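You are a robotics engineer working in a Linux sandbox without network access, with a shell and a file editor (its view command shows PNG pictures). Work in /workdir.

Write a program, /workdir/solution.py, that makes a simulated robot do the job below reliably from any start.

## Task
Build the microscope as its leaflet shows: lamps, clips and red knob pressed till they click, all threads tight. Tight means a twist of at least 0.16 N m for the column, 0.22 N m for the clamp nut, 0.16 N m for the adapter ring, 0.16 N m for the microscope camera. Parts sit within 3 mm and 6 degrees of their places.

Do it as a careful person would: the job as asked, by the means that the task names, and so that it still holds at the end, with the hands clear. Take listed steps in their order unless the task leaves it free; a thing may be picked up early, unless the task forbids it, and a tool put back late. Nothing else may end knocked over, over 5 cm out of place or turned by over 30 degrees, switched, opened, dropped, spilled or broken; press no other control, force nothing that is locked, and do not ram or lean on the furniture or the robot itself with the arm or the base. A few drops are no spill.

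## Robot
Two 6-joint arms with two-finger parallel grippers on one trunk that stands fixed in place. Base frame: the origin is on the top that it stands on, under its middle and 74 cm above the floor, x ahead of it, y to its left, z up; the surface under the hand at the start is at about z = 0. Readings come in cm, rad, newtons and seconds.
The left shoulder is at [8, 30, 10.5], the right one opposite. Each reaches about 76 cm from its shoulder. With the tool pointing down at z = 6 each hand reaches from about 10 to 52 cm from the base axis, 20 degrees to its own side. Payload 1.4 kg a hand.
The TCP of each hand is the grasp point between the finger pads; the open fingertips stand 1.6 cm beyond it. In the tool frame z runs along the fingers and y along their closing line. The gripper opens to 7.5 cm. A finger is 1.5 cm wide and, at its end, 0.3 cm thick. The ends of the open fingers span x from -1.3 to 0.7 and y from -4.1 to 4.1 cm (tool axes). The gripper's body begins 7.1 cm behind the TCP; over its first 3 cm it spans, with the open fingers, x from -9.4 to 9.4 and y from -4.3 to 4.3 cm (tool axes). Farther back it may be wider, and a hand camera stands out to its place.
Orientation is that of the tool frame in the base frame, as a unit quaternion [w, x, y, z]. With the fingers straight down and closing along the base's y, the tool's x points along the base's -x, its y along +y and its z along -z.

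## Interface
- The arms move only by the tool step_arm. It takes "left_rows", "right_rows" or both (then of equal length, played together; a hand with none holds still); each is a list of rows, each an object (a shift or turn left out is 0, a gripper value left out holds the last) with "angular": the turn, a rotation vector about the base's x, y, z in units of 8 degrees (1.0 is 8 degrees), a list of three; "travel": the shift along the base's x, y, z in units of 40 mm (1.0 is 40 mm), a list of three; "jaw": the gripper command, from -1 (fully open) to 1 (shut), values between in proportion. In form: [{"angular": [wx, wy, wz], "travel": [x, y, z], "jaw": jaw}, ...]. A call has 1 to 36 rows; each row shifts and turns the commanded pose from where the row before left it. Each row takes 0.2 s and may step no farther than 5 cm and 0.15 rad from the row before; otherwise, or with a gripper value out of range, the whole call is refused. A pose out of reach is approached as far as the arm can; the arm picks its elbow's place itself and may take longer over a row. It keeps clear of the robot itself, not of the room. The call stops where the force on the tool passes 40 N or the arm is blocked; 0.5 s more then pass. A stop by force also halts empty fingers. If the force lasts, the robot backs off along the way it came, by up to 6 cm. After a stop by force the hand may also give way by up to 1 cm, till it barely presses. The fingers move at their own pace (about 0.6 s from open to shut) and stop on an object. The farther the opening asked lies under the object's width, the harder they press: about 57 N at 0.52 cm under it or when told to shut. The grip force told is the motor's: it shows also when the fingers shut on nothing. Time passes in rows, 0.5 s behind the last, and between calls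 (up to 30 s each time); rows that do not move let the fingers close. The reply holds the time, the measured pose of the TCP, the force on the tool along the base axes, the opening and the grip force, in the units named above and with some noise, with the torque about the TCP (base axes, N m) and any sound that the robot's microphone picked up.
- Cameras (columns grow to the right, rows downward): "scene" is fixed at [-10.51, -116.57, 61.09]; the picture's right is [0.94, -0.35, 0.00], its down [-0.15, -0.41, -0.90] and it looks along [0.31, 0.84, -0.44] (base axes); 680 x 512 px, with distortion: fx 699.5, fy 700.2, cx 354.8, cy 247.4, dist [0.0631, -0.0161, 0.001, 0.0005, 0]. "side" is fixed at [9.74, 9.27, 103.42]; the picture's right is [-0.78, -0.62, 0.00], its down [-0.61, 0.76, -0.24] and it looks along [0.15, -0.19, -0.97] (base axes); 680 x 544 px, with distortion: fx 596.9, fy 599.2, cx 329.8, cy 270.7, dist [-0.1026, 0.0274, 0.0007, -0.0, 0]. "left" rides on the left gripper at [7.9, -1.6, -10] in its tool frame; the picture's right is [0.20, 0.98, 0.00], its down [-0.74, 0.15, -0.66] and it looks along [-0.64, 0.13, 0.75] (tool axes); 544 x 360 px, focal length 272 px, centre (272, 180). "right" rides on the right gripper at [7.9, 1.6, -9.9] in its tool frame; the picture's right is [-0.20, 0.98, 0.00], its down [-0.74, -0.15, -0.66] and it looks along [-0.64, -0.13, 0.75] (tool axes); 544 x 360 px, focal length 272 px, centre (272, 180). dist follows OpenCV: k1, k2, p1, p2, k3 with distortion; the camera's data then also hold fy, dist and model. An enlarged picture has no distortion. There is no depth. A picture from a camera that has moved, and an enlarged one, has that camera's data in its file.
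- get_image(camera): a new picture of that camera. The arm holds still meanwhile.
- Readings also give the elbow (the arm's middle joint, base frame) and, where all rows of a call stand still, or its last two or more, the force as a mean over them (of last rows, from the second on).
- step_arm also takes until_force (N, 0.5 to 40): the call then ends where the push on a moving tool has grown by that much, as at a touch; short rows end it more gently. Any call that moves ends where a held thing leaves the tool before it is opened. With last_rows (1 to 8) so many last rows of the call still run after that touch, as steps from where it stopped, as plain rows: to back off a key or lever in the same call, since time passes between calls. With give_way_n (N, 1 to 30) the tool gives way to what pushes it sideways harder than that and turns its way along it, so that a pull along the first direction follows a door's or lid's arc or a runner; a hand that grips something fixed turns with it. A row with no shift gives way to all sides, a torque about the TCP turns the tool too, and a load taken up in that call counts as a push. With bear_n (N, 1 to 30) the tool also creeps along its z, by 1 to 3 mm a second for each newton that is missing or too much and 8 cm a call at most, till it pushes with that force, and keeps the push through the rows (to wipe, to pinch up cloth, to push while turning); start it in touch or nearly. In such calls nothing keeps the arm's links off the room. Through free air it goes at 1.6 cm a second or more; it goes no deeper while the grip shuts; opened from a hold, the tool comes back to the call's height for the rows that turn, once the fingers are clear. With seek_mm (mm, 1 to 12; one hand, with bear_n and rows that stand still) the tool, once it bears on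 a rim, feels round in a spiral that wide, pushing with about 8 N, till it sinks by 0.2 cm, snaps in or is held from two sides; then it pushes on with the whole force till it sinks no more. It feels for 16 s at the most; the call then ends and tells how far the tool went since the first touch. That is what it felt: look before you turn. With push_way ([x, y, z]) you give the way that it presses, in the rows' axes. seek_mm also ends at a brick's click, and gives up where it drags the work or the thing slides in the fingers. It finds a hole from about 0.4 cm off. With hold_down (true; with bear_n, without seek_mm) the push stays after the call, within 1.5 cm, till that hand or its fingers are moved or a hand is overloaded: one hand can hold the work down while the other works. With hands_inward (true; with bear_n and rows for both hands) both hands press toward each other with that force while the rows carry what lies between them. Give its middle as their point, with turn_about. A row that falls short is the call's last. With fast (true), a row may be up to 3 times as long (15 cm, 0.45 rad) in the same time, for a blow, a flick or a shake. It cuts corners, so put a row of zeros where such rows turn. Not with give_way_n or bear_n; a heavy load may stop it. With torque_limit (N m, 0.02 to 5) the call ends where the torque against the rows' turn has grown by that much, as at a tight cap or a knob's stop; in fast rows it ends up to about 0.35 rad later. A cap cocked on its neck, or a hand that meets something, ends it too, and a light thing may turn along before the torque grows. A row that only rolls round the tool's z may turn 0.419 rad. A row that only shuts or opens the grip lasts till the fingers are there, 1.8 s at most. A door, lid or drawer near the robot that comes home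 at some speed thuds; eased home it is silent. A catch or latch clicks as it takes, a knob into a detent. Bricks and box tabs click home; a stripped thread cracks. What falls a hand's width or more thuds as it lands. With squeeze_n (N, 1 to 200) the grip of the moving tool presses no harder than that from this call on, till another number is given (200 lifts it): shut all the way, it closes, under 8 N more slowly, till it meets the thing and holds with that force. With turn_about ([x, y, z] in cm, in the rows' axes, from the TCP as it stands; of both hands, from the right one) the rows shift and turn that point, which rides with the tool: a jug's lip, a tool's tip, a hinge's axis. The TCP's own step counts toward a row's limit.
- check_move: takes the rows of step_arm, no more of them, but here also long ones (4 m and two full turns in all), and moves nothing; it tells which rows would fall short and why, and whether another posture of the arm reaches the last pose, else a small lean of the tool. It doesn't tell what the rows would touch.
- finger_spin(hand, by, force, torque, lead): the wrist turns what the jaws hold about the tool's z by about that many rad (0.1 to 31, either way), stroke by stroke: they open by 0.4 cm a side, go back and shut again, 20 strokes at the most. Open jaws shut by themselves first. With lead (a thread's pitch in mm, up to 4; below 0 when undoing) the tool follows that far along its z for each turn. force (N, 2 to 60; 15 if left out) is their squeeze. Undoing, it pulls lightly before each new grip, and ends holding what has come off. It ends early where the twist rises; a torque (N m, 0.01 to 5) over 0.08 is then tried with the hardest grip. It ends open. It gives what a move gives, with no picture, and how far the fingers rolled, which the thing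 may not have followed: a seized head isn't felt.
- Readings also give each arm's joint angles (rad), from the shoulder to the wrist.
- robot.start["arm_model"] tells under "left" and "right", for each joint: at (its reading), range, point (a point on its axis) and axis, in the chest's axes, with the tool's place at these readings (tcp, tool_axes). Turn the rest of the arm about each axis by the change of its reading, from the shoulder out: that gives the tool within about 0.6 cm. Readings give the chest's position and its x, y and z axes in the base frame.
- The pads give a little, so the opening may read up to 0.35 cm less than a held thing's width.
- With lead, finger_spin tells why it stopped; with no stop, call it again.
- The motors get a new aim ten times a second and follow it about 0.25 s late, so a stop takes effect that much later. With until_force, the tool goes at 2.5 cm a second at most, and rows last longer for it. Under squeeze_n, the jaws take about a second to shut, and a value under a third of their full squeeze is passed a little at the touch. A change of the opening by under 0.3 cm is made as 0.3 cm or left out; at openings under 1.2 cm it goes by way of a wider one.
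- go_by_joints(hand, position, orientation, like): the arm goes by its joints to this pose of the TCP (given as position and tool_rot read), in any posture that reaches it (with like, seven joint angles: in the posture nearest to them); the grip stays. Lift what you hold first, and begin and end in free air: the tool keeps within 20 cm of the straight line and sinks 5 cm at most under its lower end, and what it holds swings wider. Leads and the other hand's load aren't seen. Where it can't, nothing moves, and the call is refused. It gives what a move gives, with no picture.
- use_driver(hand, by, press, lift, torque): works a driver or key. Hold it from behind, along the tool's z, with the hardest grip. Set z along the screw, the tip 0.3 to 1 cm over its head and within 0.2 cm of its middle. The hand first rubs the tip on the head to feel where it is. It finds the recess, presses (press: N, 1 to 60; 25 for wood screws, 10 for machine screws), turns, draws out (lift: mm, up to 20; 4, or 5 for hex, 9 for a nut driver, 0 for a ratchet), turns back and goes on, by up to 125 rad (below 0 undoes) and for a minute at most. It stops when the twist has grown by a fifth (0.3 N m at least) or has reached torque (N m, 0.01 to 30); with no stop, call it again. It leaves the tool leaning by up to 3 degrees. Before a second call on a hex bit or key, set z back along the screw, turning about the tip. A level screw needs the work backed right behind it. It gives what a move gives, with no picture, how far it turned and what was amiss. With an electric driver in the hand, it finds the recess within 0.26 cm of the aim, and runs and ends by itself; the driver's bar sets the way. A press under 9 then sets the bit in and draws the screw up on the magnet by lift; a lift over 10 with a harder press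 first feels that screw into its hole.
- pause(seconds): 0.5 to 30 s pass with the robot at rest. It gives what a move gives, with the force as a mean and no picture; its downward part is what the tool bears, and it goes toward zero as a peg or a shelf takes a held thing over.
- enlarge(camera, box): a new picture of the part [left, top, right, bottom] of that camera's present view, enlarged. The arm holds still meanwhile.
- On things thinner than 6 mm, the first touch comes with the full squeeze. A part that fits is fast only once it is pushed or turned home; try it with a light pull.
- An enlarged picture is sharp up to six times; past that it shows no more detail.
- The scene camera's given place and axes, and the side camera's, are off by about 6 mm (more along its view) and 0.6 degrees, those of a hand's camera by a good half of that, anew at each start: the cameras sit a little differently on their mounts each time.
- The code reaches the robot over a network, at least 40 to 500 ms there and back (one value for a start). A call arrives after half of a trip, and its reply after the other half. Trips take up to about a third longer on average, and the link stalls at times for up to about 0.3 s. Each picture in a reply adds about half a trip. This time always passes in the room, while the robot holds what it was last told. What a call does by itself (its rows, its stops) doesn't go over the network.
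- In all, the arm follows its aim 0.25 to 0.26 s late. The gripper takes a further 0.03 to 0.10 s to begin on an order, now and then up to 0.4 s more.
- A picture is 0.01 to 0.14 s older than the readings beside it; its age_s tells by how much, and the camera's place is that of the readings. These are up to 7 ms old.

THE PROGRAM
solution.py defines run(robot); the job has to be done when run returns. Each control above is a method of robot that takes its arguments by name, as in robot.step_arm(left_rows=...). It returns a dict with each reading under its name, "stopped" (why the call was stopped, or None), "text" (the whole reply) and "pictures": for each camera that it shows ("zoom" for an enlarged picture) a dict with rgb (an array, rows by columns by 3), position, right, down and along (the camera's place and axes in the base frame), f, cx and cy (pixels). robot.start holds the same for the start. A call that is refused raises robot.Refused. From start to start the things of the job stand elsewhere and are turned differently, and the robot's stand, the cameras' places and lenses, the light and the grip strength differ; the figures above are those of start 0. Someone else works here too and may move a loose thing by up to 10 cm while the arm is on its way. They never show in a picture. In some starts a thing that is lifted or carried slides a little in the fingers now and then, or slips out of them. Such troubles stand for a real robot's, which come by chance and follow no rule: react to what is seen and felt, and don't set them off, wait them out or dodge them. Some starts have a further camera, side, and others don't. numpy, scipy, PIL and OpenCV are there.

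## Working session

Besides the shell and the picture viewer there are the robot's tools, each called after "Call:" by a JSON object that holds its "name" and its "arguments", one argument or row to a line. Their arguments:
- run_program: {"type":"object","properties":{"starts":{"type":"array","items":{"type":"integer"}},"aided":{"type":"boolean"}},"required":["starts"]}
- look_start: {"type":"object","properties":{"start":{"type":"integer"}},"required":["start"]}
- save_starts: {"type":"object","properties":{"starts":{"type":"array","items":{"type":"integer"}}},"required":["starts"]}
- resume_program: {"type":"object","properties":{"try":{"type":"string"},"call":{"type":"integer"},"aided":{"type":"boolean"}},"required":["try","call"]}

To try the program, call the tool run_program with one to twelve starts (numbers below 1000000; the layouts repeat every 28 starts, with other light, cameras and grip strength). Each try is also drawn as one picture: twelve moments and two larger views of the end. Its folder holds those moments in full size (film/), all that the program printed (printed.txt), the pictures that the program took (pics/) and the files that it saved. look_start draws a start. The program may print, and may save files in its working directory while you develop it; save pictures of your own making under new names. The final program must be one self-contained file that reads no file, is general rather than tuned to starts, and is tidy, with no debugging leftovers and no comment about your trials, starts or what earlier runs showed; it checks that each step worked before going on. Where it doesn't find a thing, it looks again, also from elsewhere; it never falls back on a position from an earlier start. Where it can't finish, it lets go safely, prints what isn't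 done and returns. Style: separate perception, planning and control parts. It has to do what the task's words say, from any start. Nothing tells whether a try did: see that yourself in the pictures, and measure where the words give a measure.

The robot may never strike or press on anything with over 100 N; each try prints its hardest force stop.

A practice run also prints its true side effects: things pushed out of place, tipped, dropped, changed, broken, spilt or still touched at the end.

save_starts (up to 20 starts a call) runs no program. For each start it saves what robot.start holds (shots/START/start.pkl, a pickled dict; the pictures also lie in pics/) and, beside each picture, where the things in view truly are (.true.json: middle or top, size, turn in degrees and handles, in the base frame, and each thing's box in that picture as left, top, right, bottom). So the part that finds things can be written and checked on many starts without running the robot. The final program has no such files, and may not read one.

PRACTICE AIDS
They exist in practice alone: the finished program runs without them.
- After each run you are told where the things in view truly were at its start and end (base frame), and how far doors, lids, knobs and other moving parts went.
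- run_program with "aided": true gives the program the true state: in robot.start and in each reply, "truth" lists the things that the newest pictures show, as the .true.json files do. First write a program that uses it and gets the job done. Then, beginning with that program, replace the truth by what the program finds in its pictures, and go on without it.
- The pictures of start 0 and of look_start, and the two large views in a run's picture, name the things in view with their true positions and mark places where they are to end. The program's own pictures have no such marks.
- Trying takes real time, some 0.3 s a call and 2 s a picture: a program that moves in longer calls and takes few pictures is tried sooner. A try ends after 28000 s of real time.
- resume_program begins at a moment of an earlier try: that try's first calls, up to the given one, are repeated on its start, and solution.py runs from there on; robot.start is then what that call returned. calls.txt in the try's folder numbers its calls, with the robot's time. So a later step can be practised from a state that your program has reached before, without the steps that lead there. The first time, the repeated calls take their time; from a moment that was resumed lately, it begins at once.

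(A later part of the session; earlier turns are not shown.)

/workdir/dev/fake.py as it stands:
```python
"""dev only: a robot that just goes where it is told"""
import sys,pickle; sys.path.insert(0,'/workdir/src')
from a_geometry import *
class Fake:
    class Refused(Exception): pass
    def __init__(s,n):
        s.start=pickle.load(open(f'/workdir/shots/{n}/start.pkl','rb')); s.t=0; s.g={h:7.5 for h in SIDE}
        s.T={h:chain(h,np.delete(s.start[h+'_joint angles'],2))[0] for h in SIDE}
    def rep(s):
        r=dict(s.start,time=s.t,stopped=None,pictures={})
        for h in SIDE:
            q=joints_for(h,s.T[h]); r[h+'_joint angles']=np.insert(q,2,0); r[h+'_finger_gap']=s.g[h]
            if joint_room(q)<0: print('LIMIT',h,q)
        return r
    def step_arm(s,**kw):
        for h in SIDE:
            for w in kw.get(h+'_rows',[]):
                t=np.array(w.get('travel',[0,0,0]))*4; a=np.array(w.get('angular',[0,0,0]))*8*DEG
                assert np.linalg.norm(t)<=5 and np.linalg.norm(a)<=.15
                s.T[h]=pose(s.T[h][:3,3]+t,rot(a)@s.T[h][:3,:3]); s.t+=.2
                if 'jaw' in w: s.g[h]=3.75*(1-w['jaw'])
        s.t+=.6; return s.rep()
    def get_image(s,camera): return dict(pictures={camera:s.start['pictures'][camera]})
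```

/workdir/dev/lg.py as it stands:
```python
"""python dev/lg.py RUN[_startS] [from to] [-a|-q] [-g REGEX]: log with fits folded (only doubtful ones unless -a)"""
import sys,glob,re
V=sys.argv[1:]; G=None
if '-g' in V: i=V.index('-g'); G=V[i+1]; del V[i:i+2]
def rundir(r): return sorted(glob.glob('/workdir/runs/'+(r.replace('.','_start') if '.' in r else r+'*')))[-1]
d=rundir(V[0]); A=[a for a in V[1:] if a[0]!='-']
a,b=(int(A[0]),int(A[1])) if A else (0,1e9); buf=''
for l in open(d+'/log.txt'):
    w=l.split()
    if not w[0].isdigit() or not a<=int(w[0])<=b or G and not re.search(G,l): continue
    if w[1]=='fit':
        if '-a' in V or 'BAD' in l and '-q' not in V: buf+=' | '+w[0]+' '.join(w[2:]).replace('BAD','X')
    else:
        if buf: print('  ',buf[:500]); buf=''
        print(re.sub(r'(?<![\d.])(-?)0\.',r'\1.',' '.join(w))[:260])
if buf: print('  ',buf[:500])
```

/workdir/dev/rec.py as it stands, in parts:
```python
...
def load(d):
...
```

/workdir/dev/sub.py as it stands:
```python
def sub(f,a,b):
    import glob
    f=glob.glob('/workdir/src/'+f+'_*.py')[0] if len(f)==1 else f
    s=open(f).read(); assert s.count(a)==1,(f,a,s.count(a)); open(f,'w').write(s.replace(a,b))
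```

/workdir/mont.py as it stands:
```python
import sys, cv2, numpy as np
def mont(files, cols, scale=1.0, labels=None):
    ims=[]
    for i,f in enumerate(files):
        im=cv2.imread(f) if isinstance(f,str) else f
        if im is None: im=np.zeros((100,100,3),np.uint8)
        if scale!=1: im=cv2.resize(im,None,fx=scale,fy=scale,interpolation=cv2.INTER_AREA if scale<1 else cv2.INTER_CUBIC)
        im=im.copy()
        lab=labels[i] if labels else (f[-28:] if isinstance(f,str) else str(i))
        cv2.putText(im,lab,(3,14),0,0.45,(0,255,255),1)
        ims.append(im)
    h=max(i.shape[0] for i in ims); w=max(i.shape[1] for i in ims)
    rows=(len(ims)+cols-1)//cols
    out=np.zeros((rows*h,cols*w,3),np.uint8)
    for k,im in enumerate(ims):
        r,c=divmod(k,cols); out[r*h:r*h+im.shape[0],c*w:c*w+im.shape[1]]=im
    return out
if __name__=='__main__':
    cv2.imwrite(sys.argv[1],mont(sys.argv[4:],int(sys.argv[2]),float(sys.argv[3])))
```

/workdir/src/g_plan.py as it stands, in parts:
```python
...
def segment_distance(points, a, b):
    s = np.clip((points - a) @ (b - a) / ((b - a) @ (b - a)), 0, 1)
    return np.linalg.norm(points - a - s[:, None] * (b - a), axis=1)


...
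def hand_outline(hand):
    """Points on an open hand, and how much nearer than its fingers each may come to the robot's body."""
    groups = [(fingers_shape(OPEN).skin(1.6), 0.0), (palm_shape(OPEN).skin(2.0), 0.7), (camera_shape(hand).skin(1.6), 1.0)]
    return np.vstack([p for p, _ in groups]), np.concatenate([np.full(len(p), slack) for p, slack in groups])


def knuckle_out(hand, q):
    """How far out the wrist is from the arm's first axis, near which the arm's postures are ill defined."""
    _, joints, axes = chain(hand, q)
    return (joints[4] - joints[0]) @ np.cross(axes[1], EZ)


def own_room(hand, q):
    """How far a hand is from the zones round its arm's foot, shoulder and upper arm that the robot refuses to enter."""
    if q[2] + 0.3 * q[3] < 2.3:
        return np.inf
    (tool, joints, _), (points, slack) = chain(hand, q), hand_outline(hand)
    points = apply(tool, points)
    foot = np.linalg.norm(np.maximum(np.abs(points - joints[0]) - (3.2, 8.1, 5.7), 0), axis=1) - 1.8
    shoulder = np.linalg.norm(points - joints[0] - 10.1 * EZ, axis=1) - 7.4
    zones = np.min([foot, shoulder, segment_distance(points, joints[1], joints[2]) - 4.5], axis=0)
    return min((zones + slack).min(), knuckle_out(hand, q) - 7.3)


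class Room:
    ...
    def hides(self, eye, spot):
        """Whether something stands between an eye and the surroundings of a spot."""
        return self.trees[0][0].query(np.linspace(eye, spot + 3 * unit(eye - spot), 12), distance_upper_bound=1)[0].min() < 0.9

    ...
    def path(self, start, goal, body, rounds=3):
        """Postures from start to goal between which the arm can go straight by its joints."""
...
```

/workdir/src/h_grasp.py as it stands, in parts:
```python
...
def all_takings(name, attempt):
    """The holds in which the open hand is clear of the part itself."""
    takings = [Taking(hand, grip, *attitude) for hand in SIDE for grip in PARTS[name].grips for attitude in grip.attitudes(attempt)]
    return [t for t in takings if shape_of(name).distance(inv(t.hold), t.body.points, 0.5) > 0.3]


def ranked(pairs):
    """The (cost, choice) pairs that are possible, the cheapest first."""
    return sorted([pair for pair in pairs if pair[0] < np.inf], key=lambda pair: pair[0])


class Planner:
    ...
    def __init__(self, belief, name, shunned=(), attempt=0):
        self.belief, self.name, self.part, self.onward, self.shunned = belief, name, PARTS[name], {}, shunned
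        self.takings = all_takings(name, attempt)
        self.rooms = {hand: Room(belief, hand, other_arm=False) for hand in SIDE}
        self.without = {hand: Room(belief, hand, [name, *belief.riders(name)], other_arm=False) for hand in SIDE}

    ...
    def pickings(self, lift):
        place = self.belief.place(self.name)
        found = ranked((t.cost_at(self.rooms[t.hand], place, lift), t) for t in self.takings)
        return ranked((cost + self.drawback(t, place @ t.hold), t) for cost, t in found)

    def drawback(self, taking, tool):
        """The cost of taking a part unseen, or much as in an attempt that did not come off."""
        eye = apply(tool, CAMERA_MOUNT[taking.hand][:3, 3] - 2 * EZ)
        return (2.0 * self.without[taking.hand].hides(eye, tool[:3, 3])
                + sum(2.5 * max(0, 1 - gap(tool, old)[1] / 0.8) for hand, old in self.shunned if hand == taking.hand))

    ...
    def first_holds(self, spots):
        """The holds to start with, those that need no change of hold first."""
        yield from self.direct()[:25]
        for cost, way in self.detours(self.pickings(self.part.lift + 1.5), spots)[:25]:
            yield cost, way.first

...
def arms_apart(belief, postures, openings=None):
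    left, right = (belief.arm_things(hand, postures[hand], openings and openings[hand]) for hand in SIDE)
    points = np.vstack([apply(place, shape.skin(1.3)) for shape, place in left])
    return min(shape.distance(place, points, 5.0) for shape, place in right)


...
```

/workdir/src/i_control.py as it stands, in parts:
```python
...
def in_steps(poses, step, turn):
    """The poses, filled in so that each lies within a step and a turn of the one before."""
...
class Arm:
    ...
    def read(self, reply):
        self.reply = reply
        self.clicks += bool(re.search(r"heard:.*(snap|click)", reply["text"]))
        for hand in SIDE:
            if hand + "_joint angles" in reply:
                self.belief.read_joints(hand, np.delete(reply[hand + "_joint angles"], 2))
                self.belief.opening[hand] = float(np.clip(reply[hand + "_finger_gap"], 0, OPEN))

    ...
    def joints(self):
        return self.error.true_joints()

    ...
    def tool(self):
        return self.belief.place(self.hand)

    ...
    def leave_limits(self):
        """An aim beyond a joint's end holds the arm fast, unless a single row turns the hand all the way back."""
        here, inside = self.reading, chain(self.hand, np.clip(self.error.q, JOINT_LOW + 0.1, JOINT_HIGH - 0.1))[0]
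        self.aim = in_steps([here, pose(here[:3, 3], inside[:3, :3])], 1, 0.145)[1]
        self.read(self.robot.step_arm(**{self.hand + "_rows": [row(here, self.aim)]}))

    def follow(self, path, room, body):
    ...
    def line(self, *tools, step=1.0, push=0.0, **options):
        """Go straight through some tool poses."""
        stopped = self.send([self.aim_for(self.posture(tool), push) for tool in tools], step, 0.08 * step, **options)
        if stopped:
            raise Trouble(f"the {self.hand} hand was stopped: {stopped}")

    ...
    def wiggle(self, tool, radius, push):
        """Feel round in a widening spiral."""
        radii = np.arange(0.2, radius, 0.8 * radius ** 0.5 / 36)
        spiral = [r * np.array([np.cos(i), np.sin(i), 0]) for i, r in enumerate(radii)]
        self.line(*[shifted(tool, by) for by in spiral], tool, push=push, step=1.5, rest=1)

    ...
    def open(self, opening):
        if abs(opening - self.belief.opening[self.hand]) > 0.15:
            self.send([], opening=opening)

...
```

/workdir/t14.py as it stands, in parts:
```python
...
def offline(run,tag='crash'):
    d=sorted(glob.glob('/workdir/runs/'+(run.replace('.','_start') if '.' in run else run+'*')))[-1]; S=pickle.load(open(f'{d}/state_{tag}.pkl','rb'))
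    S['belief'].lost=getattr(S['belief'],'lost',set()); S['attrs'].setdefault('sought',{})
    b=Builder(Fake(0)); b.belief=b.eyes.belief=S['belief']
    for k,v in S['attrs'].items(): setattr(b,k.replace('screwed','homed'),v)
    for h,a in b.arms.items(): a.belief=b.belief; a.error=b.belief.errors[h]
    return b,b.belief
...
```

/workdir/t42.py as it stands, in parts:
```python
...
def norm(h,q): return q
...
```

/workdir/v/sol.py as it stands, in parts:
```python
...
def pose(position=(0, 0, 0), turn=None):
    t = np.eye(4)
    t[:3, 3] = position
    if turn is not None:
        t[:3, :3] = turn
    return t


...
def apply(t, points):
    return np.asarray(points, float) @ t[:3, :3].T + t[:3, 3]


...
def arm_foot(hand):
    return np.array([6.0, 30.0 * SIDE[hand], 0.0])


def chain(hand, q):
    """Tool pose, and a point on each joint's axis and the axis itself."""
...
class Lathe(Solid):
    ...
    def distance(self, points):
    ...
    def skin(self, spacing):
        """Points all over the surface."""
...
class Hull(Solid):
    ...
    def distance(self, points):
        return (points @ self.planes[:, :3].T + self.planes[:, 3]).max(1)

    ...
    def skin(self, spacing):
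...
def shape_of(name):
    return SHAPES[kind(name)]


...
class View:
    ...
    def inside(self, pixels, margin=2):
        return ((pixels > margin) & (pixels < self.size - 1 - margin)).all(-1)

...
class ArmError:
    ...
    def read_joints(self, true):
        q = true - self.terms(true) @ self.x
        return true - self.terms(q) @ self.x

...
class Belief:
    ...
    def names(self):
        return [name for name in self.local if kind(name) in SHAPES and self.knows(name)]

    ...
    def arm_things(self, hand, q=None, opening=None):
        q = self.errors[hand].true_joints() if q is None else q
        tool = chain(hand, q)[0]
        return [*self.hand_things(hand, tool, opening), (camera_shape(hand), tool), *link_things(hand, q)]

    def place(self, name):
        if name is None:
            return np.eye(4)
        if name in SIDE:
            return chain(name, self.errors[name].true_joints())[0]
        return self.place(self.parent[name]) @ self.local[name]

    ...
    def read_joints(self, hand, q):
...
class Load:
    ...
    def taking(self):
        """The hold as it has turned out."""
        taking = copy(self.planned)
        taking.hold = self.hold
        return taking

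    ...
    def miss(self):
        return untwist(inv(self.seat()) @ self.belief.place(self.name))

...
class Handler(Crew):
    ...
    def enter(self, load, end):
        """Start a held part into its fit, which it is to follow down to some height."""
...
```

```bash
cd /workdir && cat src/c_kit.py | sed -n 1,156p
```

```text
from b_solids import *

# =====================================================================================
# The kit.  Each part's origin is where its main axis meets its seat; z is up, and
# seen from the front of the microscope x points right and y away.
# =====================================================================================

COLUMN_AT, STAGE_AT, KNOB_AT = (0.0, 7.5), (0.0, -2.5), (5.8, -8.5)
CLIPS_AT, LAMPS_AT = ((-2.2, 1.8), (2.2, 1.8)), ((-5.8, 4.2), (5.8, 4.2))
TRAY_LAMPS, TRAY_CLIPS = ((-7.25, 2.25), (-2.5, 2.25)), ((2.5, 3.25), (7.0, 3.25))
TRAY_WASHER, TRAY_PLATE, TRAY_MONITOR, TRAY_COLUMN = (-6.2, -5.4), (2.0, -7.0), (3.0, 8.4), (-7.15, 8.1)
ARMS, ARM_LENGTH = ("lamp bracket", "focus arm", "screen bracket"), 10.0

SHAPES = {
    "base": Shape(
        slab((-8, 8), (-11, 11), (0.48, 2.0), 1.49, WHITE, 0.18),
        tube(3.05, 3.57, (2.0, 2.3), SLATE, STAGE_AT, 0.14),
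        rod(1.7, (2.0, 2.58), STEEL, COLUMN_AT, 0.05), rod(0.48, (2.58, 4.05), STEEL, COLUMN_AT, 0.1),
        rod(0.8, (2.0, 2.28), STEEL, KNOB_AT), rod(0.3, (2.28, 3.32), STEEL, KNOB_AT, 0.12),
        *[tube(0.32, 0.8, (2.0, 3.19), BLACK, at, 0.12) for at in LAMPS_AT],
        *[tube(0.22, 0.6, (2.0, 2.87), STEEL, at, 0.1) for at in CLIPS_AT]),
    "tray": Shape(
        slab((-9.5, 9.5), (-10, 10), (0, 0.6), 0.3, WOOD),
        *[tube(0.35, 0.8, (0.6, 1.9), WOOD, at) for at in TRAY_LAMPS],
        *[tube(0.25, 0.59, (0.6, 1.6), WOOD, at) for at in TRAY_CLIPS],
        rod(1.05, (0.6, 1.5), WOOD, TRAY_WASHER), rod(2.1, (0.6, 1.5), WOOD, TRAY_PLATE)),
    "knob": Shape(rod(1.11, (0, 1.67), RED, bevel=0.14)),
    "plate": Shape(rod(2.99, (0, 0.56), BLACK)),
    "clip": Shape(
        rod(0.58, (0, 1.24), STEEL, bevel=0.1), rod(0.2, (-0.7, 0), STEEL),
        Hull([(x, y, z + dz) for x in (-0.36, 0.36) for y, z in ((-0.4, 0.17), (-4.19, -0.12)) for dz in (-0.01, 0)],
             STEEL), vague=(0, 10, 0)),
    "lamp": Shape(
        rod(0.74, (0, 2.4), BLACK, bevel=0.14), rod(0.3, (-1.0, 0), BRASS), rod(0.26, (2.4, 4.61), BLACK),
        wire((0, 0, 4.61), (0, -0.3, 5.02), 0.26, BLACK), wire((0, -0.3, 5.02), (0, -1.0, 5.31), 0.26, BLACK),
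        Lathe([(0, 0), (0.45, 0), (0.74, 0.29), (0.74, 1.98), (0.6, 1.98), (0, 1.98)], BLACK, (0, -1.0, 5.31),
              rot(EX * 120 * DEG), paint={4: WHITE})),
    "column": Shape(Lathe([(0, 0), (1.41, 0), (1.41, 4.97), (1.0, 4.97), (1.0, 17.98), (0.7, 18.28), (0.38, 18.28),
                           (0.38, 19.86), (0.3, 19.98), (0, 19.98)], STEEL)),
    "collar": Shape(tube(1.05, 1.78, (0, 1.18), BLUE)),
    "lamp bracket": Shape(
        tube(1.04, 1.7, (0, 1.96), SLATE), box((-1.0, 1.0), (-6.8, -1.4), (0, 1.12), SLATE),
        Lathe([(2.28, 0), (3.3, 0), (3.3, 0.95), (3.0, 0.95), (2.86, 0.78), (2.86, 0.28), (2.28, 0.28), (2.28, 0)],
              SLATE, (0, -ARM_LENGTH, 0))),
    "spacer": Shape(tube(1.04, 1.5, (0, 4.47), BLACK)),
    "ring light": Shape(Lathe([(1.5, 0), (2.8, 0), (2.8, 2.19), (2.5, 2.19), (2.1, 2.19), (1.8, 2.19), (1.5, 1.88),
                               (1.5, 0)], WHITE, paint={3: BLACK})),
    "focus arm": Shape(
        tube(1.04, 1.8, (0, 3.96), WHITE), box((-1.48, 1.48), (-7.75, -1.55), (0, 2.93), WHITE),
        tube(1.94, 2.6, (0, 2.96), WHITE, (0, -ARM_LENGTH), 0.17),
        *[Lathe([(0, 1.48), (1.31, 1.48), (1.31, 2.65), (1.16, 2.8), (0, 2.8)], BLACK, (0, -4.5, 1.48),
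                rot(EY * s * np.pi / 2)) for s in (-1, 1)]),
    "screen bracket": Shape(
        tube(1.04, 1.7, (0, 1.56), BLACK), box((1.3, 15.43), (-1.15, 1.15), (0, 0.66), BLACK),
        *[box((3.5, 15.43), y, (0.66, 1.76), BLACK) for y in ((-1.15, -0.74), (0.74, 1.15))],
        *[box(x, (-1.15, 1.15), (0.66, 1.76), BLACK) for x in ((3.5, 3.92), (15.02, 15.43))]),
    "washer": Shape(tube(0.45, 1.5, (0, 0.28), BRASS)),
    "nut": Shape(Lathe([(0, 0), (1.19, 0), (1.19, 0.8), (1.8, 0.8), (1.8, 2.08), (1.6, 2.28), (0, 2.28)], BLACK)),
    "lens": Shape(Lathe([(0, 0), (1.5, 0), (1.5, 1.0), (1.9, 1.42), (1.9, 1.86), (1.9, 2.08), (1.9, 5.97), (2.2, 5.97),
                         (2.2, 6.48), (1.71, 6.48), (1.71, 8.89), (1.21, 8.89), (1.21, 9.34), (1.09, 9.46),
                         (0.9, 9.46), (0, 9.46)], BLACK,
                        paint={4: BRASS, 6: STEEL, 7: STEEL, 8: STEEL, 11: STEEL, 12: STEEL, 13: STEEL})),
    "adapter": Shape(Lathe([(0, 0), (1.78, 0), (1.78, 1.78), (1.2, 1.78), (1.2, 2.23), (1.09, 2.35), (0.88, 2.35),
                            (0, 2.35)], PEWTER, paint={6: SOOT})),
    "camera": Shape(
        rod(1.69, (0, 0.79), BLACK), pebble(2.39, (0.79, 4.19), 0.3, BLUE),
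        *[box((-1.87, 1.87), (y - 0.1, y + 0.1), (4.15, 4.21), BLACK) for y in 0.6 * np.arange(-2.5, 3)]),
    "monitor": Shape(box((-5.45, 5.45), (-0.7, 0.7), (0, 7.15), STEEL),
                     box((-4.98, 4.98), (-0.72, -0.7), (1.75, 6.75), BLACK)),
}


# How the parts on the tray stand on it, and how the others lie on the table: yaw and its range either way.
ON_TRAY = {
    "plate": upright(*TRAY_PLATE, 1.5), "washer": upright(*TRAY_WASHER, 1.5), "column": upright(*TRAY_COLUMN, 0.6),
    "monitor": upright(*TRAY_MONITOR, 0.8),
    **{f"lamp {i + 1}": upright(*at, 1.9) for i, at in enumerate(TRAY_LAMPS)},
    **{f"clip {i + 1}": upright(*at, 1.6) for i, at in enumerate(TRAY_CLIPS)}}
ON_TABLE = {"base": (-90, 24), "tray": (-90, 24), "focus arm": (-90, 30), "lamp bracket": (-90, 30),
            "screen bracket": (-90, 36), "ring light": (0, 0), "lens": (0, 0), "camera": (0, 87), "collar": (0, 0),
            "knob": (0, 0), "spacer": (0, 0), "nut": (0, 0), "adapter": (0, 0)}


def kind(name):
    return name.rstrip(" 12")


def shape_of(name):
    return SHAPES[kind(name)]


@lru_cache(32)
def is_round(name):
    return all(isinstance(s, Lathe) and np.allclose(s.frame, np.eye(4)) for s in shape_of(name).solids)


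def height_of(name):
    return shape_of(name).skin(1.0)[:, 2].max()


@lru_cache(32)
def has_no_top(name):
    """Whether a part is the same upside down."""
    skin = shape_of(name).skin(0.3) * (1, 1, -1) + EZ * height_of(name)
    return is_round(name) and np.abs(shape_of(name).solids[0].distance(skin)).max() < 0.01


def shows_yaw(name):
    return not is_round(name)


def laid_out(name):
    """The poses in which a thing may stand at the start."""
    middle, wide = ON_TABLE[name]
    return [[upright(0, 0, 0, yaw * DEG) for yaw in np.arange(middle - wide, middle + wide + 1, 6)]]


def stable_sides(name):
    """The directions in a part that may point down when it lies on the table."""
    skin = shape_of(name).skin(0.3)
    hull, sides = ConvexHull(skin), []
    corners = skin[hull.vertices] - skin.mean(0)
    for normal in sorted(hull.equations[:, :3], key=lambda normal: (corners @ normal).max()):
        down = unit((np.hypot(*normal[:2]), 0, normal[2])) if is_round(name) else normal
        rocked = [frame_along((0, 0, 0), down)[:3, :3] @ unit((np.cos(a), np.sin(a), 4)) for a in np.arange(12) * 30 * DEG]
        if all(down @ side < 0.9 for side in sides) and (corners @ np.transpose(rocked)).max(0).min() > 0.995 * (corners @ down).max():
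            sides.append(down)
    return sorted([side for side in sides if side[2] < 0.99 or not has_no_top(name)], key=lambda side: side[2])


def any_way(name):
    """The poses in which a thing may lie: for each side that it can rest on, its turns about the vertical."""
    skin = shape_of(name).skin(0.3)
    poses = []
    for down in [-EZ] if name in ("base", "tray") else stable_sides(name):
        turn = Rotation.align_vectors([-EZ], [down])[0].as_matrix()
        rest = pose(-EZ * (skin @ turn[2]).min() * (name != "base"), turn)
        yaws = [0] if is_round(name) and abs(down[2]) > 0.99 else np.arange(0, 360, 6) * DEG
        poses.append([upright(0, 0, 0, yaw) @ rest for yaw in yaws])
    return poses


# =====================================================================================
# The robot's own shape.  Hand parts are in the tool frame.
# =====================================================================================

OPEN = 7.5
FINGER_TIP = [(0.61, 0, 1.44), (0.61, 0.29, 1.44), (-0.57, 0, 1.44), (-0.57, 0.29, 1.44)]
FINGER_WAIST = [(0.5, 0.04, -0.84), (0.5, 0.73, -0.84), (-2.53, 0.04, -0.84), (-2.53, 0.45, -0.84)]
FINGER_ROOT = [(0.71, 0.38, -5.7), (0.71, 2.49, -5.7), (-7.17, 0.44, -5.7), (-7.17, 1.68, -5.7)]
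CAMERA_MOUNT = {
    "left": pose((7.896, -1.64, -10.035), Rotation.from_matrix(np.transpose(
        [(0.203, 0.9792, 0), (-0.7385, 0.1531, -0.6566), (-0.643, 0.1332, 0.7542)])).as_matrix()),
    "right": pose((7.901, 1.629, -9.914), Rotation.from_matrix(np.transpose(
        [(-0.2027, 0.9792, 0), (-0.7385, -0.1529, -0.6567), (-0.6431, -0.1331, 0.7542)])).as_matrix())}
LINK_RADIUS = 3.6
```

```bash
cd /workdir && python - <<'E'
import sys; sys.path.insert(0,'dev')
from sub import sub
# --- both feet
sub('g','''def own_room(hand, q):
    """How far a hand is from the zones round its arm's foot, shoulder and upper arm that the robot refuses to enter."""
    if q[2] + 0.3 * q[3] < 2.3:
        return np.inf
    (tool, joints, _), (points, slack) = chain(hand, q), hand_outline(hand)
    points = apply(tool, points)
    foot = np.linalg.norm(np.maximum(np.abs(points - joints[0]) - (3.2, 8.1, 5.7), 0), axis=1) - 1.8
    shoulder = np.linalg.norm(points - joints[0] - 10.1 * EZ, axis=1) - 7.4
    zones = np.min([foot, shoulder, segment_distance(points, joints[1], joints[2]) - 4.5], axis=0)
    return min((zones + slack).min(), knuckle_out(hand, q) - 7.3)
''','''def foot_distance(points, hand):
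    return np.linalg.norm(np.maximum(np.abs(points - arm_foot(hand)) - (3.2, 8.1, 5.7), 0), axis=1) - 1.8


def own_room(hand, q):
    """How far a hand is from the zones round the arms' feet, its shoulder and upper arm that the robot refuses to enter."""
    is_folded, is_across = q[2] + 0.3 * q[3] >= 2.3, SIDE[hand] * q[0] < -1.0
    if not is_folded and not is_across:
        return np.inf
    (tool, joints, _), (points, slack) = chain(hand, q), hand_outline(hand)
    points = apply(tool, points)
    if not is_folded:
        return (foot_distance(points, OTHER[hand]) + slack).min() - 0.3
    shoulder = np.linalg.norm(points - joints[0] - 10.1 * EZ, axis=1) - 7.4
    zones = np.min([foot_distance(points, hand), shoulder, segment_distance(points, joints[1], joints[2]) - 4.5], axis=0)
    return min((zones + slack).min(), knuckle_out(hand, q) - 7.3)
''')
# --- escalate holds
sub('h','''        self.belief, self.name, self.part, self.onward, self.shunned = belief, name, PARTS[name], {}, shunned
        self.takings = all_takings(name, attempt)''','''        self.belief, self.name, self.part, self.onward, self.shunned = belief, name, PARTS[name], {}, shunned
        self.takings, self.is_stuck = all_takings(name, attempt), attempt >= 2''')
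sub('h','''        """The cost of taking a part unseen, or much as in an attempt that did not come off."""
        eye = apply(tool, CAMERA_MOUNT[taking.hand][:3, 3] - 2 * EZ)
        return (2.0 * self.without[taking.hand].hides(eye, tool[:3, 3])
                + sum(2.5 * max(0, 1 - gap(tool, old)[1] / 0.8) for hand, old in self.shunned if hand == taking.hand))''',
'''        """The cost of taking a part unseen, or much as in an attempt that did not come off."""
        eye = apply(tool, CAMERA_MOUNT[taking.hand][:3, 3] - 2 * EZ)
        likeness = [max(0.4 * self.is_stuck, 1 - gap(tool, old)[1] / 0.8) for hand, old in self.shunned if hand == taking.hand]
        return 2.0 * self.without[taking.hand].hides(eye, tool[:3, 3]) + 2.5 * sum(likeness)''')
sub('h','''        """The holds to start with, those that need no change of hold first."""
        yield from self.direct()[:25]
        for cost, way in self.detours(self.pickings(self.part.lift + 1.5), spots)[:25]:
            yield cost, way.first''','''        """The holds to start with; those that need no change of hold come first, until several attempts have failed."""
        direct = self.direct()[:25]
        if not self.is_stuck:
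            yield from direct
        detours = self.detours(self.pickings(self.part.lift + 1.5), spots)[:25]
        yield from ranked([(cost, way.first) for cost, way in detours] + direct * self.is_stuck)''')
sub('h',"likeness = [max(","repeats = [max(")
sub('h',"2.5 * sum(likeness)","2.5 * sum(repeats)")
sub('i','''        self.aim = in_steps([here, pose(here[:3, 3], inside[:3, :3])], 1, 0.145)[1]
        self.read(self.robot.step_arm(**{self.hand + "_rows": [row(here, self.aim)]}))''','''        self.aim = in_steps([here, pose(here[:3, 3], inside[:3, :3])], 1, 0.145)[1]
        with suppress(self.robot.Refused):
            self.read(self.robot.step_arm(**{self.hand + "_rows": [row(here, self.aim)]}))''')
E
python - <<'E'
import sys,pickle; sys.path[:0]=['/workdir/dev','/workdir/src']
from m_build import *
out=pickle.load(open('/workdir/v/moves.pkl','rb'))
# smallest q0 at which hand gets within 4 of the other foot
r=[(SIDE[o[2]]*o[3][0], (foot_distance(apply(chain(o[2],o[3])[0],hand_outline(o[2])[0]),OTHER[o[2]])).min()) for o in out if SIDE[o[2]]*o[3][0]<-0.5]
r=np.array(r); print(r[r[:,1]<3][:,0].max(), len(r))
for o in out:
    if 'body' in o[5]: print(o[0],o[1],round(own_room(o[2],o[3]),2))
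print(sorted([round(own_room(o[2],o[3]),2) for o in out if not o[5] and SIDE[o[2]]*o[3][0]<-1])[:20])
E
python dev/lg.py 054.34 790 900 -q | cut -c1-150 | head -70
```

```text
-1.244 7895
053_start25 265 5.93
053_start28 521 1.26
053_start55 779 0.36
053_start55 803 0.2
054_start39 870 0.06
054_start39 879 0.13
054_start39 888 0.36
054_start39 896 0.06
[np.float64(-0.85), np.float64(-0.78), np.float64(-0.78), np.float64(-0.77), np.float64(-0.72), np.float64(-0.71), np.float64(-0.53), np.float64(-0.5), np.float64(-0.26), np.float64(-0.17), np.float64(-0.15), np.float64(-0.04), np.float64(-0.04), np.float64(-0.04), np.float64(-0.03), np.float64(-0.01), np.float64(0.06), np.float64(0.1), np.float64(0.11), np.float64(0.13)]
792 remeasured left 1 [-.59 -.02 7.17 -.73 .72 .73]
795 remeasured right [-.61 -.09 7.17 -.73 .43 .96]
800 aligned [ .03 -.05 6.48 .03 -.03 -.04]
801 lowered 5.07 [ .29 .23 6.23 1.23 -1.06 -.28] [ .6 -.7 1.3]
802 nudged [ .29 .2 6.14 1.21 -1.11 -.24] [ 1.7 -.65 4.6 ]
803 wiggled [ .16 .14 6.18 .57 -.48 -.15] [-.9 . .1]
806 remeasured left 1 [ .05 -.1 6.78 -.15 -.22 -.31]
808 remeasured right [ .02 -.13 6.78 .03 -.28 -.19]
812 aligned [ .03 .03 6.47 .02 -.17 .15]
813 lowered 5.07 [ .37 .33 6.28 1.47 -1.34 -.24] [ .3 -1. .8]
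814 nudged [ .35 .28 6.11 1.31 -1.22 -.39] [.13 .01 3.47]
815 wiggled [-.02 -.01 6.11 .4 -.44 -.17] [-1. .9 1. ]
818 remeasured left 1 [-.25 .1 6.54 -.44 .27 .04]
821 remeasured right [-.27 .1 6.63 -.38 .17 .12]
826 aligned [-.02 .05 6.26 -.06 .18 .05]
827 lowered 5.07 [ .29 .25 6.23 1.43 -1. -.13] [.4 .1 1.3]
828 nudged [ .24 .25 6.16 1.6 -.85 -.27] [.46 .34 4.14]
830 wiggled [ .38 .04 6.21 .54 -.49 -.75] [ 1.3 -.2 2. ]
833 remeasured left 1 [-.08 -.14 6.51 .01 .47 -1.15]
836 remeasured right [-.13 -.16 6.55 .09 .66 -1.14]
836 TROUBLE the lens doesn't go in
836 SAVED trouble836 wall 2617 cpu 173
841 remeasured left 1 [ .03 -.24 6.79 -.43 -1.16 -.04]
844 remeasured right [ .01 -.24 6.78 -.29 -.89 -.01]
850 aligned [ .01 .12 6.36 .02 .07 -.07]
851 lowered 5.07 [ .37 .48 6.3 1.58 -1.39 .03] [ 2.3 -.9 2.6]
852 nudged [ .4 .48 6.17 1.78 -1.22 -.17] [-.61 .6 1.94]
853 wiggled [ .16 .33 6.21 .73 -.17 -.02] [ 2. -.6 1.7]
856 remeasured left 1 [ .06 .01 6.81 -.2 .41 .15]
858 remeasured right [ .05 . 6.81 -.03 .38 .23]
861 aligned [ .04 -.01 6.38 -.13 .44 .14]
862 lowered 5.07 [ .48 .26 6.29 1.43 -1.11 -.45] [-.4 -.7 1.3]
863 nudged [ .56 .34 6.15 1.28 -1.39 -.14] [ 1.06 -.5 4.79]
864 wiggled [ .05 -.2 6.15 .16 -.21 .03] [-3.1 3.3 .4]
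867 remeasured left 1 [-.17 .1 6.93 .01 .14 -.41]
870 remeasured right [-.17 .16 6.99 .11 .14 -.37]
874 aligned [ .04 .02 6.31 -.03 .1 .06]
875 lowered 5.07 [ .33 .32 6.31 1.94 -1.34 -.14] [ 1.9 -.1 .7]
876 nudged [ .3 .32 6.2 1.75 -1.22 -.12] [.58 . 3.68]
878 wiggled [ .49 .1 4.89 .02 .79 -.42] [ .6 -1.1 -2. ]
879 lowered 3.26 [ .87 .22 4.72 2.42 -1.86 -.97] [ 1.1 -2. .3]
880 nudged [ .62 .15 3.19 1.1 -.42 -.61] [ 1.23 -3.46 -.45]
881 lowered 1.63 [ .69 .13 2.19 1.31 -.84 -.55] [-2.8 -.9 -2.8]
882 nudged [ .52 .13 1.95 1.27 -.29 -.51] [-.16 -1.91 -1.11]
883 lowered .00 [ .61 .17 1.46 1.28 -1.56 -.15] [-.8 -1.2 -.7]
884 nudged [ .36 .18 .26 .83 -.28 .16] [-.84 -1.23 .42]
887 let go [ .36 .18 .26 .83 -.28 .16]
889 END lens [ .11 -.11 .13 -.38 -.3 -. ]
889 SAVED lens wall 2762 cpu 181
892 TAKE adapter right 28.00 72.00 .25 (0, 0)
900 at grasp [-.15 .02 -.08 .2 -.35 .01]
```

```bash
cd /workdir && python dev/lg.py 054.34 770 793 -q | cut -c1-150; python dev/ov.py 054.34 805 806 807 808 888 889 -p
```

```text
770 turn 25.00 .53 [-2.6 -1. .9] .00 .03 3.53
776 SAVED nut wall 2436 cpu 163
778 TAKE lens left 70.00 .00 6.75 (0, 0)
786 at grasp [-.01 -.08 .05 .25 -.06 .17]
787 width 3.32 3.42
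789 in hand True [.01 .05 .04 .15 .93 .08] force [-.8 -.5 -4.1]
792 remeasured left 1 [-.59 -.02 7.17 -.73 .72 .73]
```

View /workdir/v/a.png

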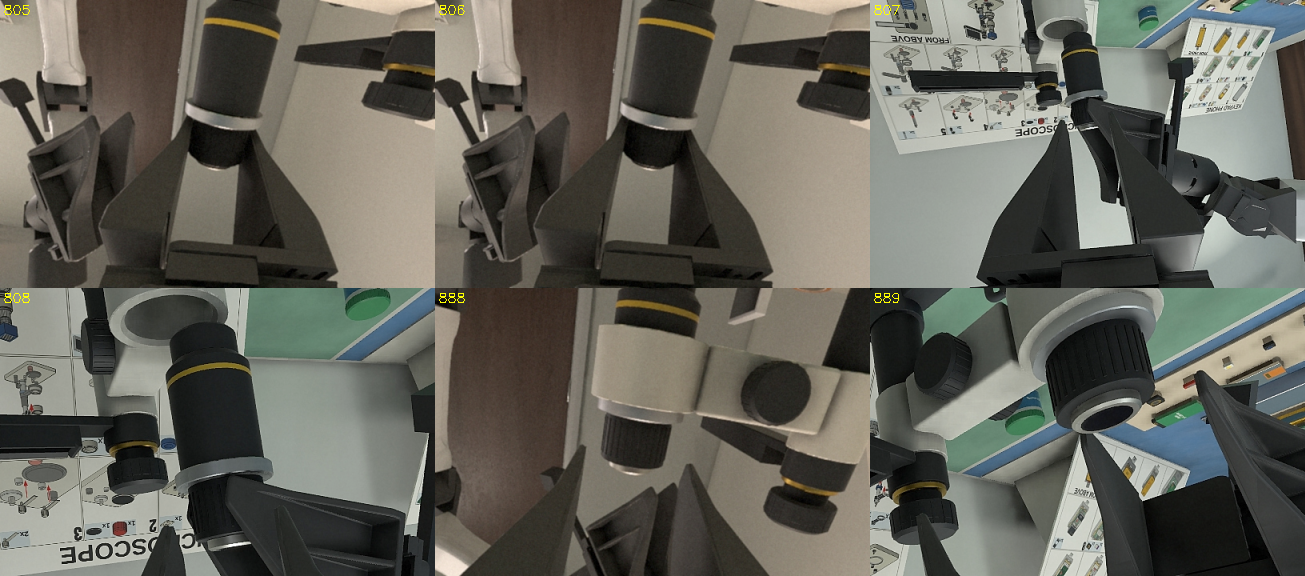

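```bash
cd /workdir && cat t14.py; cat > t66.py <<'E'
from t14 import *
from rec import load
b,B=offline('054.34','trouble836')
R={n:(name,kw,r) for n,name,kw,r in load('runs/054_start34')}
for n in (800,801,802,803,813,827,878,879,880,884):
    name,kw,r=R[n]
    for h in SIDE:
        if h+'_joint angles' in r: B.read_joints(h,np.delete(r[h+'_joint angles'],2))
    print(n,'q',np.round(B.errors['left'].q,2),B.place('left')[:3,3].round(1),B.place('right')[:3,3].round(1), 'arms',round(arms_apart(B,{'left':None,'right':None}),1))
    th=B.arm_things('left')
    for k,(s,p) in zip(['fing','palm','cam','l0','l1','l2','l3','l4'],th):
        pts=apply(p,s.skin(0.6)); d=sorted([(round(shape_of(nm).distance(B.place(nm),pts,9),1),nm) for nm in B.names() if nm!='lens'])[0]
        print('   ',k,d,'mast',round(MAST.distance(np.eye(4),pts,9),1),end='')
    print(); print('   ',r['text'][:300].replace('\n',' ') if 'reach' in r['text'] else '')
E
python t66.py
```

```text
import sys,glob; sys.path.insert(0,'dev')
from devrun import *
from fake import Fake
def offline(run,tag='crash'):
    d=sorted(glob.glob('/workdir/runs/'+(run.replace('.','_start') if '.' in run else run+'*')))[-1]; S=pickle.load(open(f'{d}/state_{tag}.pkl','rb'))
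    S['belief'].lost=getattr(S['belief'],'lost',set()); S['attrs'].setdefault('sought',{})
    b=Builder(Fake(0)); b.belief=b.eyes.belief=S['belief']
    for k,v in S['attrs'].items(): setattr(b,k.replace('screwed','homed'),v)
    for h,a in b.arms.items(): a.belief=b.belief; a.error=b.belief.errors[h]
    return b,b.belief
if __name__=='__main__':
    b,B=offline('026'); l=b.load; room=b.room('left'); body=room.body()
    place=upright(16,2,0,-60*DEG); q=joints_for('left',shifted(place@l.hold,3*EZ)); q0=b.arms['left'].joints
    print(q0,q,room.clearance(q0,body),room.clearance(q,body),b.room('left',other_arm=False).clearance(q,body), b.arms['right'].tool[:3,3],knuckle_out('left',q))
    for s in np.linspace(0,1,11): print('%.1f'%room.clearance(q0+s*(q-q0),body),end=' ')
    print([(n,B.place(n)[:3,3].round()) for n in B.names() if B.parent[n] is None])
    t=time.time()
    try: print(len(room.path(q0,q,body)))
    except NoWay: print('no')
    print(time.time()-t)
800 q [ 0.64  0.1   1.58  0.51  0.6  -0.48] [32.8 -6.2 26.1] [ 23.7 -11.2  29.3] arms 5.0
    fing (np.float64(6.4), 'screen bracket') mast 9    palm (np.float64(7.2), 'nut') mast 9    cam (9, 'adapter') mast 9    l0 (np.float64(7.0), 'adapter') mast 9    l1 (np.float64(8.0), 'adapter') mast 9    l2 (9, 'adapter') mast 9    l3 (9, 'adapter') mast 9    l4 (9, 'adapter') mast 9
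    
801 q [ 0.64  0.1   1.62  0.45  0.59 -0.48] [32.9 -6.3 25.8] [ 23.7 -11.2  29.3] arms 5.0
    fing (np.float64(6.2), 'screen bracket') mast 9    palm (np.float64(6.9), 'nut') mast 9    cam (9, 'adapter') mast 9    l0 (np.float64(7.0), 'adapter') mast 9    l1 (np.float64(8.0), 'adapter') mast 9    l2 (9, 'adapter') mast 9    l3 (9, 'adapter') mast 9    l4 (9, 'adapter') mast 9
    
802 q [ 0.64  0.09  1.62  0.44  0.59 -0.48] [32.9 -6.3 25.7] [ 23.7 -11.2  29.3] arms 5.0
    fing (np.float64(6.2), 'screen bracket') mast 9    palm (np.float64(6.9), 'nut') mast 9    cam (9, 'adapter') mast 9    l0 (np.float64(7.0), 'adapter') mast 9    l1 (np.float64(8.0), 'adapter') mast 9    l2 (9, 'adapter') mast 9    l3 (9, 'adapter') mast 9    l4 (9, 'adapter') mast 9
    
803 q [ 0.64  0.1   1.6   0.48  0.59 -0.48] [32.9 -6.3 25.8] [ 23.7 -11.2  29.3] arms 5.0
    fing (np.float64(6.2), 'screen bracket') mast 9    palm (np.float64(6.9), 'nut') mast 9    cam (9, 'adapter') mast 9    l0 (np.float64(7.0), 'adapter') mast 9    l1 (np.float64(8.0), 'adapter') mast 9    l2 (9, 'adapter') mast 9    l3 (9, 'adapter') mast 9    l4 (9, 'adapter') mast 9
    
813 q [ 0.64  0.1   1.61  0.45  0.59 -0.48] [33.1 -6.3 25.9] [ 23.7 -11.2  29.3] arms 5.0
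    fing (np.float64(6.2), 'screen bracket') mast 9    palm (np.float64(6.9), 'nut') mast 9    cam (9, 'adapter') mast 9    l0 (np.float64(7.0), 'adapter') mast 9    l1 (np.float64(8.0), 'adapter') mast 9    l2 (9, 'adapter') mast 9    l3 (9, 'adapter') mast 9    l4 (9, 'adapter') mast 9
    
827 q [ 0.64  0.09  1.62  0.45  0.6  -0.48] [32.9 -6.3 25.9] [20.  -1.5 27.5] arms 5.0
    fing (np.float64(6.2), 'screen bracket') mast 9    palm (np.float64(7.0), 'nut') mast 9    cam (9, 'adapter') mast 9    l0 (np.float64(7.0), 'adapter') mast 9    l1 (np.float64(8.0), 'adapter') mast 9    l2 (9, 'adapter') mast 9    l3 (9, 'adapter') mast 9    l4 (9, 'adapter') mast 9
    
878 q [ 0.66  0.12  1.62  0.45  0.64 -0.47] [33.  -7.  24.5] [ 35.6 -17.   27. ] arms 5.0
    fing (np.float64(5.5), 'focus arm') mast 9    palm (np.float64(6.0), 'nut') mast 9    cam (9, 'adapter') mast 9    l0 (np.float64(7.0), 'adapter') mast 9    l1 (np.float64(8.0), 'adapter') mast 9    l2 (9, 'adapter') mast 9    l3 (9, 'adapter') mast 9    l4 (9, 'adapter') mast 9
    
879 q [ 0.66  0.08  1.71  0.33  0.62 -0.46] [32.8 -7.  24.3] [ 35.6 -17.   27. ] arms 5.0
    fing (np.float64(5.3), 'focus arm') mast 9    palm (np.float64(6.0), 'nut') mast 9    cam (np.float64(8.5), 'focus arm') mast 9    l0 (np.float64(7.0), 'adapter') mast 9    l1 (np.float64(8.0), 'adapter') mast 9    l2 (9, 'adapter') mast 9    l3 (9, 'adapter') mast 9    l4 (9, 'adapter') mast 9
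    
880 q [ 0.66  0.1   1.73  0.33  0.63 -0.46] [32.9 -6.9 22.8] [ 35.6 -17.   27. ] arms 5.0
    fing (np.float64(3.8), 'focus arm') mast 9    palm (np.float64(5.6), 'nut') mast 9    cam (np.float64(8.5), 'focus arm') mast 9    l0 (np.float64(7.0), 'adapter') mast 9    l1 (np.float64(8.0), 'adapter') mast 9    l2 (9, 'adapter') mast 9    l3 (9, 'adapter') mast 9    l4 (9, 'adapter') mast 9
    
884 q [ 0.66  0.1   1.84  0.22  0.64 -0.46] [32.9 -6.8 19.9] [ 35.6 -17.   27. ] arms 5.0
    fing (np.float64(0.9), 'focus arm') mast 9    palm (np.float64(3.6), 'focus arm') mast 9    cam (np.float64(8.7), 'focus arm') mast 9    l0 (np.float64(7.0), 'adapter') mast 9    l1 (np.float64(8.0), 'adapter') mast 9    l2 (9, 'adapter') mast 9    l3 (9, 'adapter') mast 9    l4 (9, 'adapter') mast 9
    
```

```bash
cd /workdir && python - <<'E'
import sys; sys.path.insert(0,'dev')
from sub import sub
sub('k','''        """Lower a held part to a height, and shake it gently if it stops short of enough."""''','''        """Lower a held part to a height; if it stops short of enough, on a rim or by the joints' friction, nudge and shake it."""''')
sub('k',"arm.line(load.tool(height), push=3, rest=2)","arm.line(load.tool(height), push=7.5 * shake, rest=2)")
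sub('k',"arm.wiggle(load.tool(load.miss()[2] - 0.3), shake, 3)","arm.wiggle(load.tool(load.miss()[2] - 0.75 * shake), shake, 3)")
E
python dev/lg.py 054.34 -q -g "TAKE|END|TROUBLE|SAVED|let go" | cut -c1-130 | sed -n '/spacer/,$p' | head -60; grep -n "ring light" runs/054_start34/log.txt | tail -50 | cut -c1-80 | awk '{printf "%s | ", $0} END {print ""}' | cut -c1-3000
```

```text
451 TAKE spacer left 56.00 288.00 2.60 (0, 0)
486 let go [ .06 -.04 .03 -.39 -.55 .38]
487 END spacer [-.03 -.02 .16 .62 .2 -. ]
487 SAVED spacer wall 1018 cpu 116
489 TAKE ring light right 21.00 12.00 .95 (0, 0)
513 let go [ .04 .07 .06 .14 .1 -.02]
515 END ring light [ .02 -.01 .03 -. .15 . ]
515 SAVED ring light wall 1073 cpu 124
517 TAKE focus arm right 42.00 108.00 2.00 (0, 0)
549 let go [-.05 .02 .21 -.05 .41 .09]
551 END focus arm [ . .02 .1 .41 -.41 .06]
551 SAVED focus arm wall 1139 cpu 130
554 TAKE screen bracket right 42.00 144.00 .25 (0, 0)
592 let go [-.11 .01 .12 .25 .32 -.25]
594 END screen bracket [-.12 .01 .07 .6 1.58 -.61]
594 SAVED screen bracket wall 1223 cpu 136
595 TAKE washer right 35.00 96.00 -.30 (0, 0)
618 let go [-.05 -.01 1.09 .22 .11 .26]
620 END washer [ .01 -.04 -.16 .06 .83 -. ]
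620 SAVED washer wall 1270 cpu 140
623 TAKE nut right 35.00 60.00 .50 (0, 0)
648 let go [ .04 -.02 .81 .13 .11 .21]
650 END nut [-.03 . .74 .23 -.05 . ]
652 TAKE screen bracket right 21.00 180.00 -1.10 (13.5, .88)
776 SAVED nut wall 2436 cpu 163
778 TAKE lens left 70.00 .00 6.75 (0, 0)
836 TROUBLE the lens doesn't go in
836 SAVED trouble836 wall 2617 cpu 173
887 let go [ .36 .18 .26 .83 -.28 .16]
889 END lens [ .11 -.11 .13 -.38 -.3 -. ]
889 SAVED lens wall 2762 cpu 181
892 TAKE adapter right 28.00 72.00 .25 (0, 0)
922 let go [-. -.09 .19 -.09 -.11 -.04]
924 END adapter [-.02 .05 .25 .49 -.07 . ]
972 SAVED adapter wall 3119 cpu 195
974 TAKE camera right 35.00 .00 2.80 (0, 0)
1001 let go [-.16 -.06 .32 .02 -.27 -.08]
1003 END camera [ .04 .04 .33 .42 -.51 . ]
1072 TAKE lens left 88.00 348.00 6.20 (0, 0)
1113 TAKE screen bracket right -28.00 .00 -1.10 (13.5, .88)
1137 TAKE focus arm left 84.00 60.00 .80 (0, -10.0)
1172 TAKE lamp bracket left 70.00 48.00 .25 (0, -10.0)
1226 TAKE screen bracket right 70.00 180.00 -1.10 (13.5, .88)
1250 TAKE focus arm left 77.00 108.00 .80 (0, -10.0)
1297 TAKE lamp bracket left 77.00 96.00 .25 (0, -10.0)
1339 TAKE screen bracket right -42.00 .00 .25 (9.5, 0)
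1396 TAKE screen bracket right -63.00 .00 -1.10 (13.5, .88)
1417 TAKE lamp bracket left 77.00 36.00 .25 (0, -10.0)
1453 SAVED camera wall 5394 cpu 315
1454 TAKE monitor right 14.00 180.00 2.50 (4.3, 0)
1478 TAKE monitor right 63.00 180.00 5.40 (-4.3, 0)
1510 let go [.05 .04 .19 .22 .08 .26]
1512 END monitor [ .06 . -.12 .27 -.02 .75]
1516 SAVED monitor wall 5517 cpu 342
2523:1261    fit l ring light 23 0.22/0.3 BAD | 2536:1262    fit r ring light 51 0.43/0.2 BAD | 2547:1263    fit r ring light 208 0.30/0.9 BAD | 2556:1264    fit l ring light 79 0.14/1.9 BAD | 2561:1265    fit r ring light 219 0.28/1.1 BAD | 2570:1272    fit l ring light 98 0.29/2.8 BAD | 2575:1273    fit r ring light 202 0.31/1.6 BAD | 2584:1274    fit l ring light 34 0.38/1.2 BAD | 2588:1275    fit r ring light 159 0.21/1.5 BAD | 2595:1276    fit l ring light 68 0.01/0.5 BAD | 2600:1277    fit r ring light 212 0.28/0.7 BAD | 2609:1283    fit l ring light 84 0.19/2.2 BAD | 2614:1284    fit r ring light 204 0.31/1.1 BAD | 2623:1288    fit l ring light 83 0.22/2.1 BAD | 2628:1289    fit r ring light 209 0.29/0.6 BAD | 2640:1294    fit l ring light 212 0.22/0.8 BAD | 2653:1295    fit r ring light 78 0.45/0.4 BAD | 2678:1298    fit l ring light 76 0.24/0.5 BAD | 2682:1299    fit l ring light 105 0.31/0.9 BAD | 2690:1301    fit l ring light 109 0.35/1.4 BAD | 2706:1305    fit l ring light 97 0.28/0.9 BAD | 2726:1307    fit r ring light 32 0.31/0.2 BAD | 2842:1331    fit l ring light 136 0.38/0.5 BAD | 2853:1333    fit r ring light 80 0.61/1.6  | 2871:1335    fit l ring light 132 0.35/0.3 BAD | 2887:1337    fit r ring light 89 0.51/0.4 BAD | 2907:1340    fit r ring light 61 0.95/0.8  | 2915:1341    fit r ring light 61 0.94/0.3  | 2928:1343    fit r ring light 69 0.96/0.8  | 2946:1346    fit r ring light 75 0.87/0.6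  | 2953:1347    fit r ring light 77 0.86/0.5  | 2980:1352    fit r ring light 77 0.87/0.5  | 2997:1357    fit r ring light 75 0.83/0.4  | 3048:1388    fit l ring light 128 0.32/0.4 BAD | 3061:1390    fit r ring light 77 0.70/0.6  | 3079:1392    fit l ring light 159 0.28/0.6 BAD | 3094:1394    fit r ring light 90 0.40/0.4 BAD | 3171:1412    fit l ring light 207 0.24/0.7 BAD | 3195:1414    fit l ring light 207 0.26/0.9 BAD | 3225:1418    fit l ring light 69 0.30/0.4 BAD | 3232:1419    fit l ring light 134 0.22/0.5 BAD | 3241:1421    fit l ring light 122 0.19/1.3 BAD | 3258:1424    fit l ring light 154 0.40/2.7 BAD | 3357:1447    fit l ring light 171 0.29/1.1 BAD | 3372:1449    fit r ring light 86 0.60/0.9  | 3390:1451    fit l ring light 147 0.32/0.3 BAD | 3405:1453    fit r ring light 160 0.39/1.0 BAD | 3435:1469    fit r ring light 69 0.26/0.7 BAD | 3529:1514    fit l ring light 129 0.35/0.4 BAD | 3543:1516    fit r ring light 85 0.59/1.0 BAD | 
```

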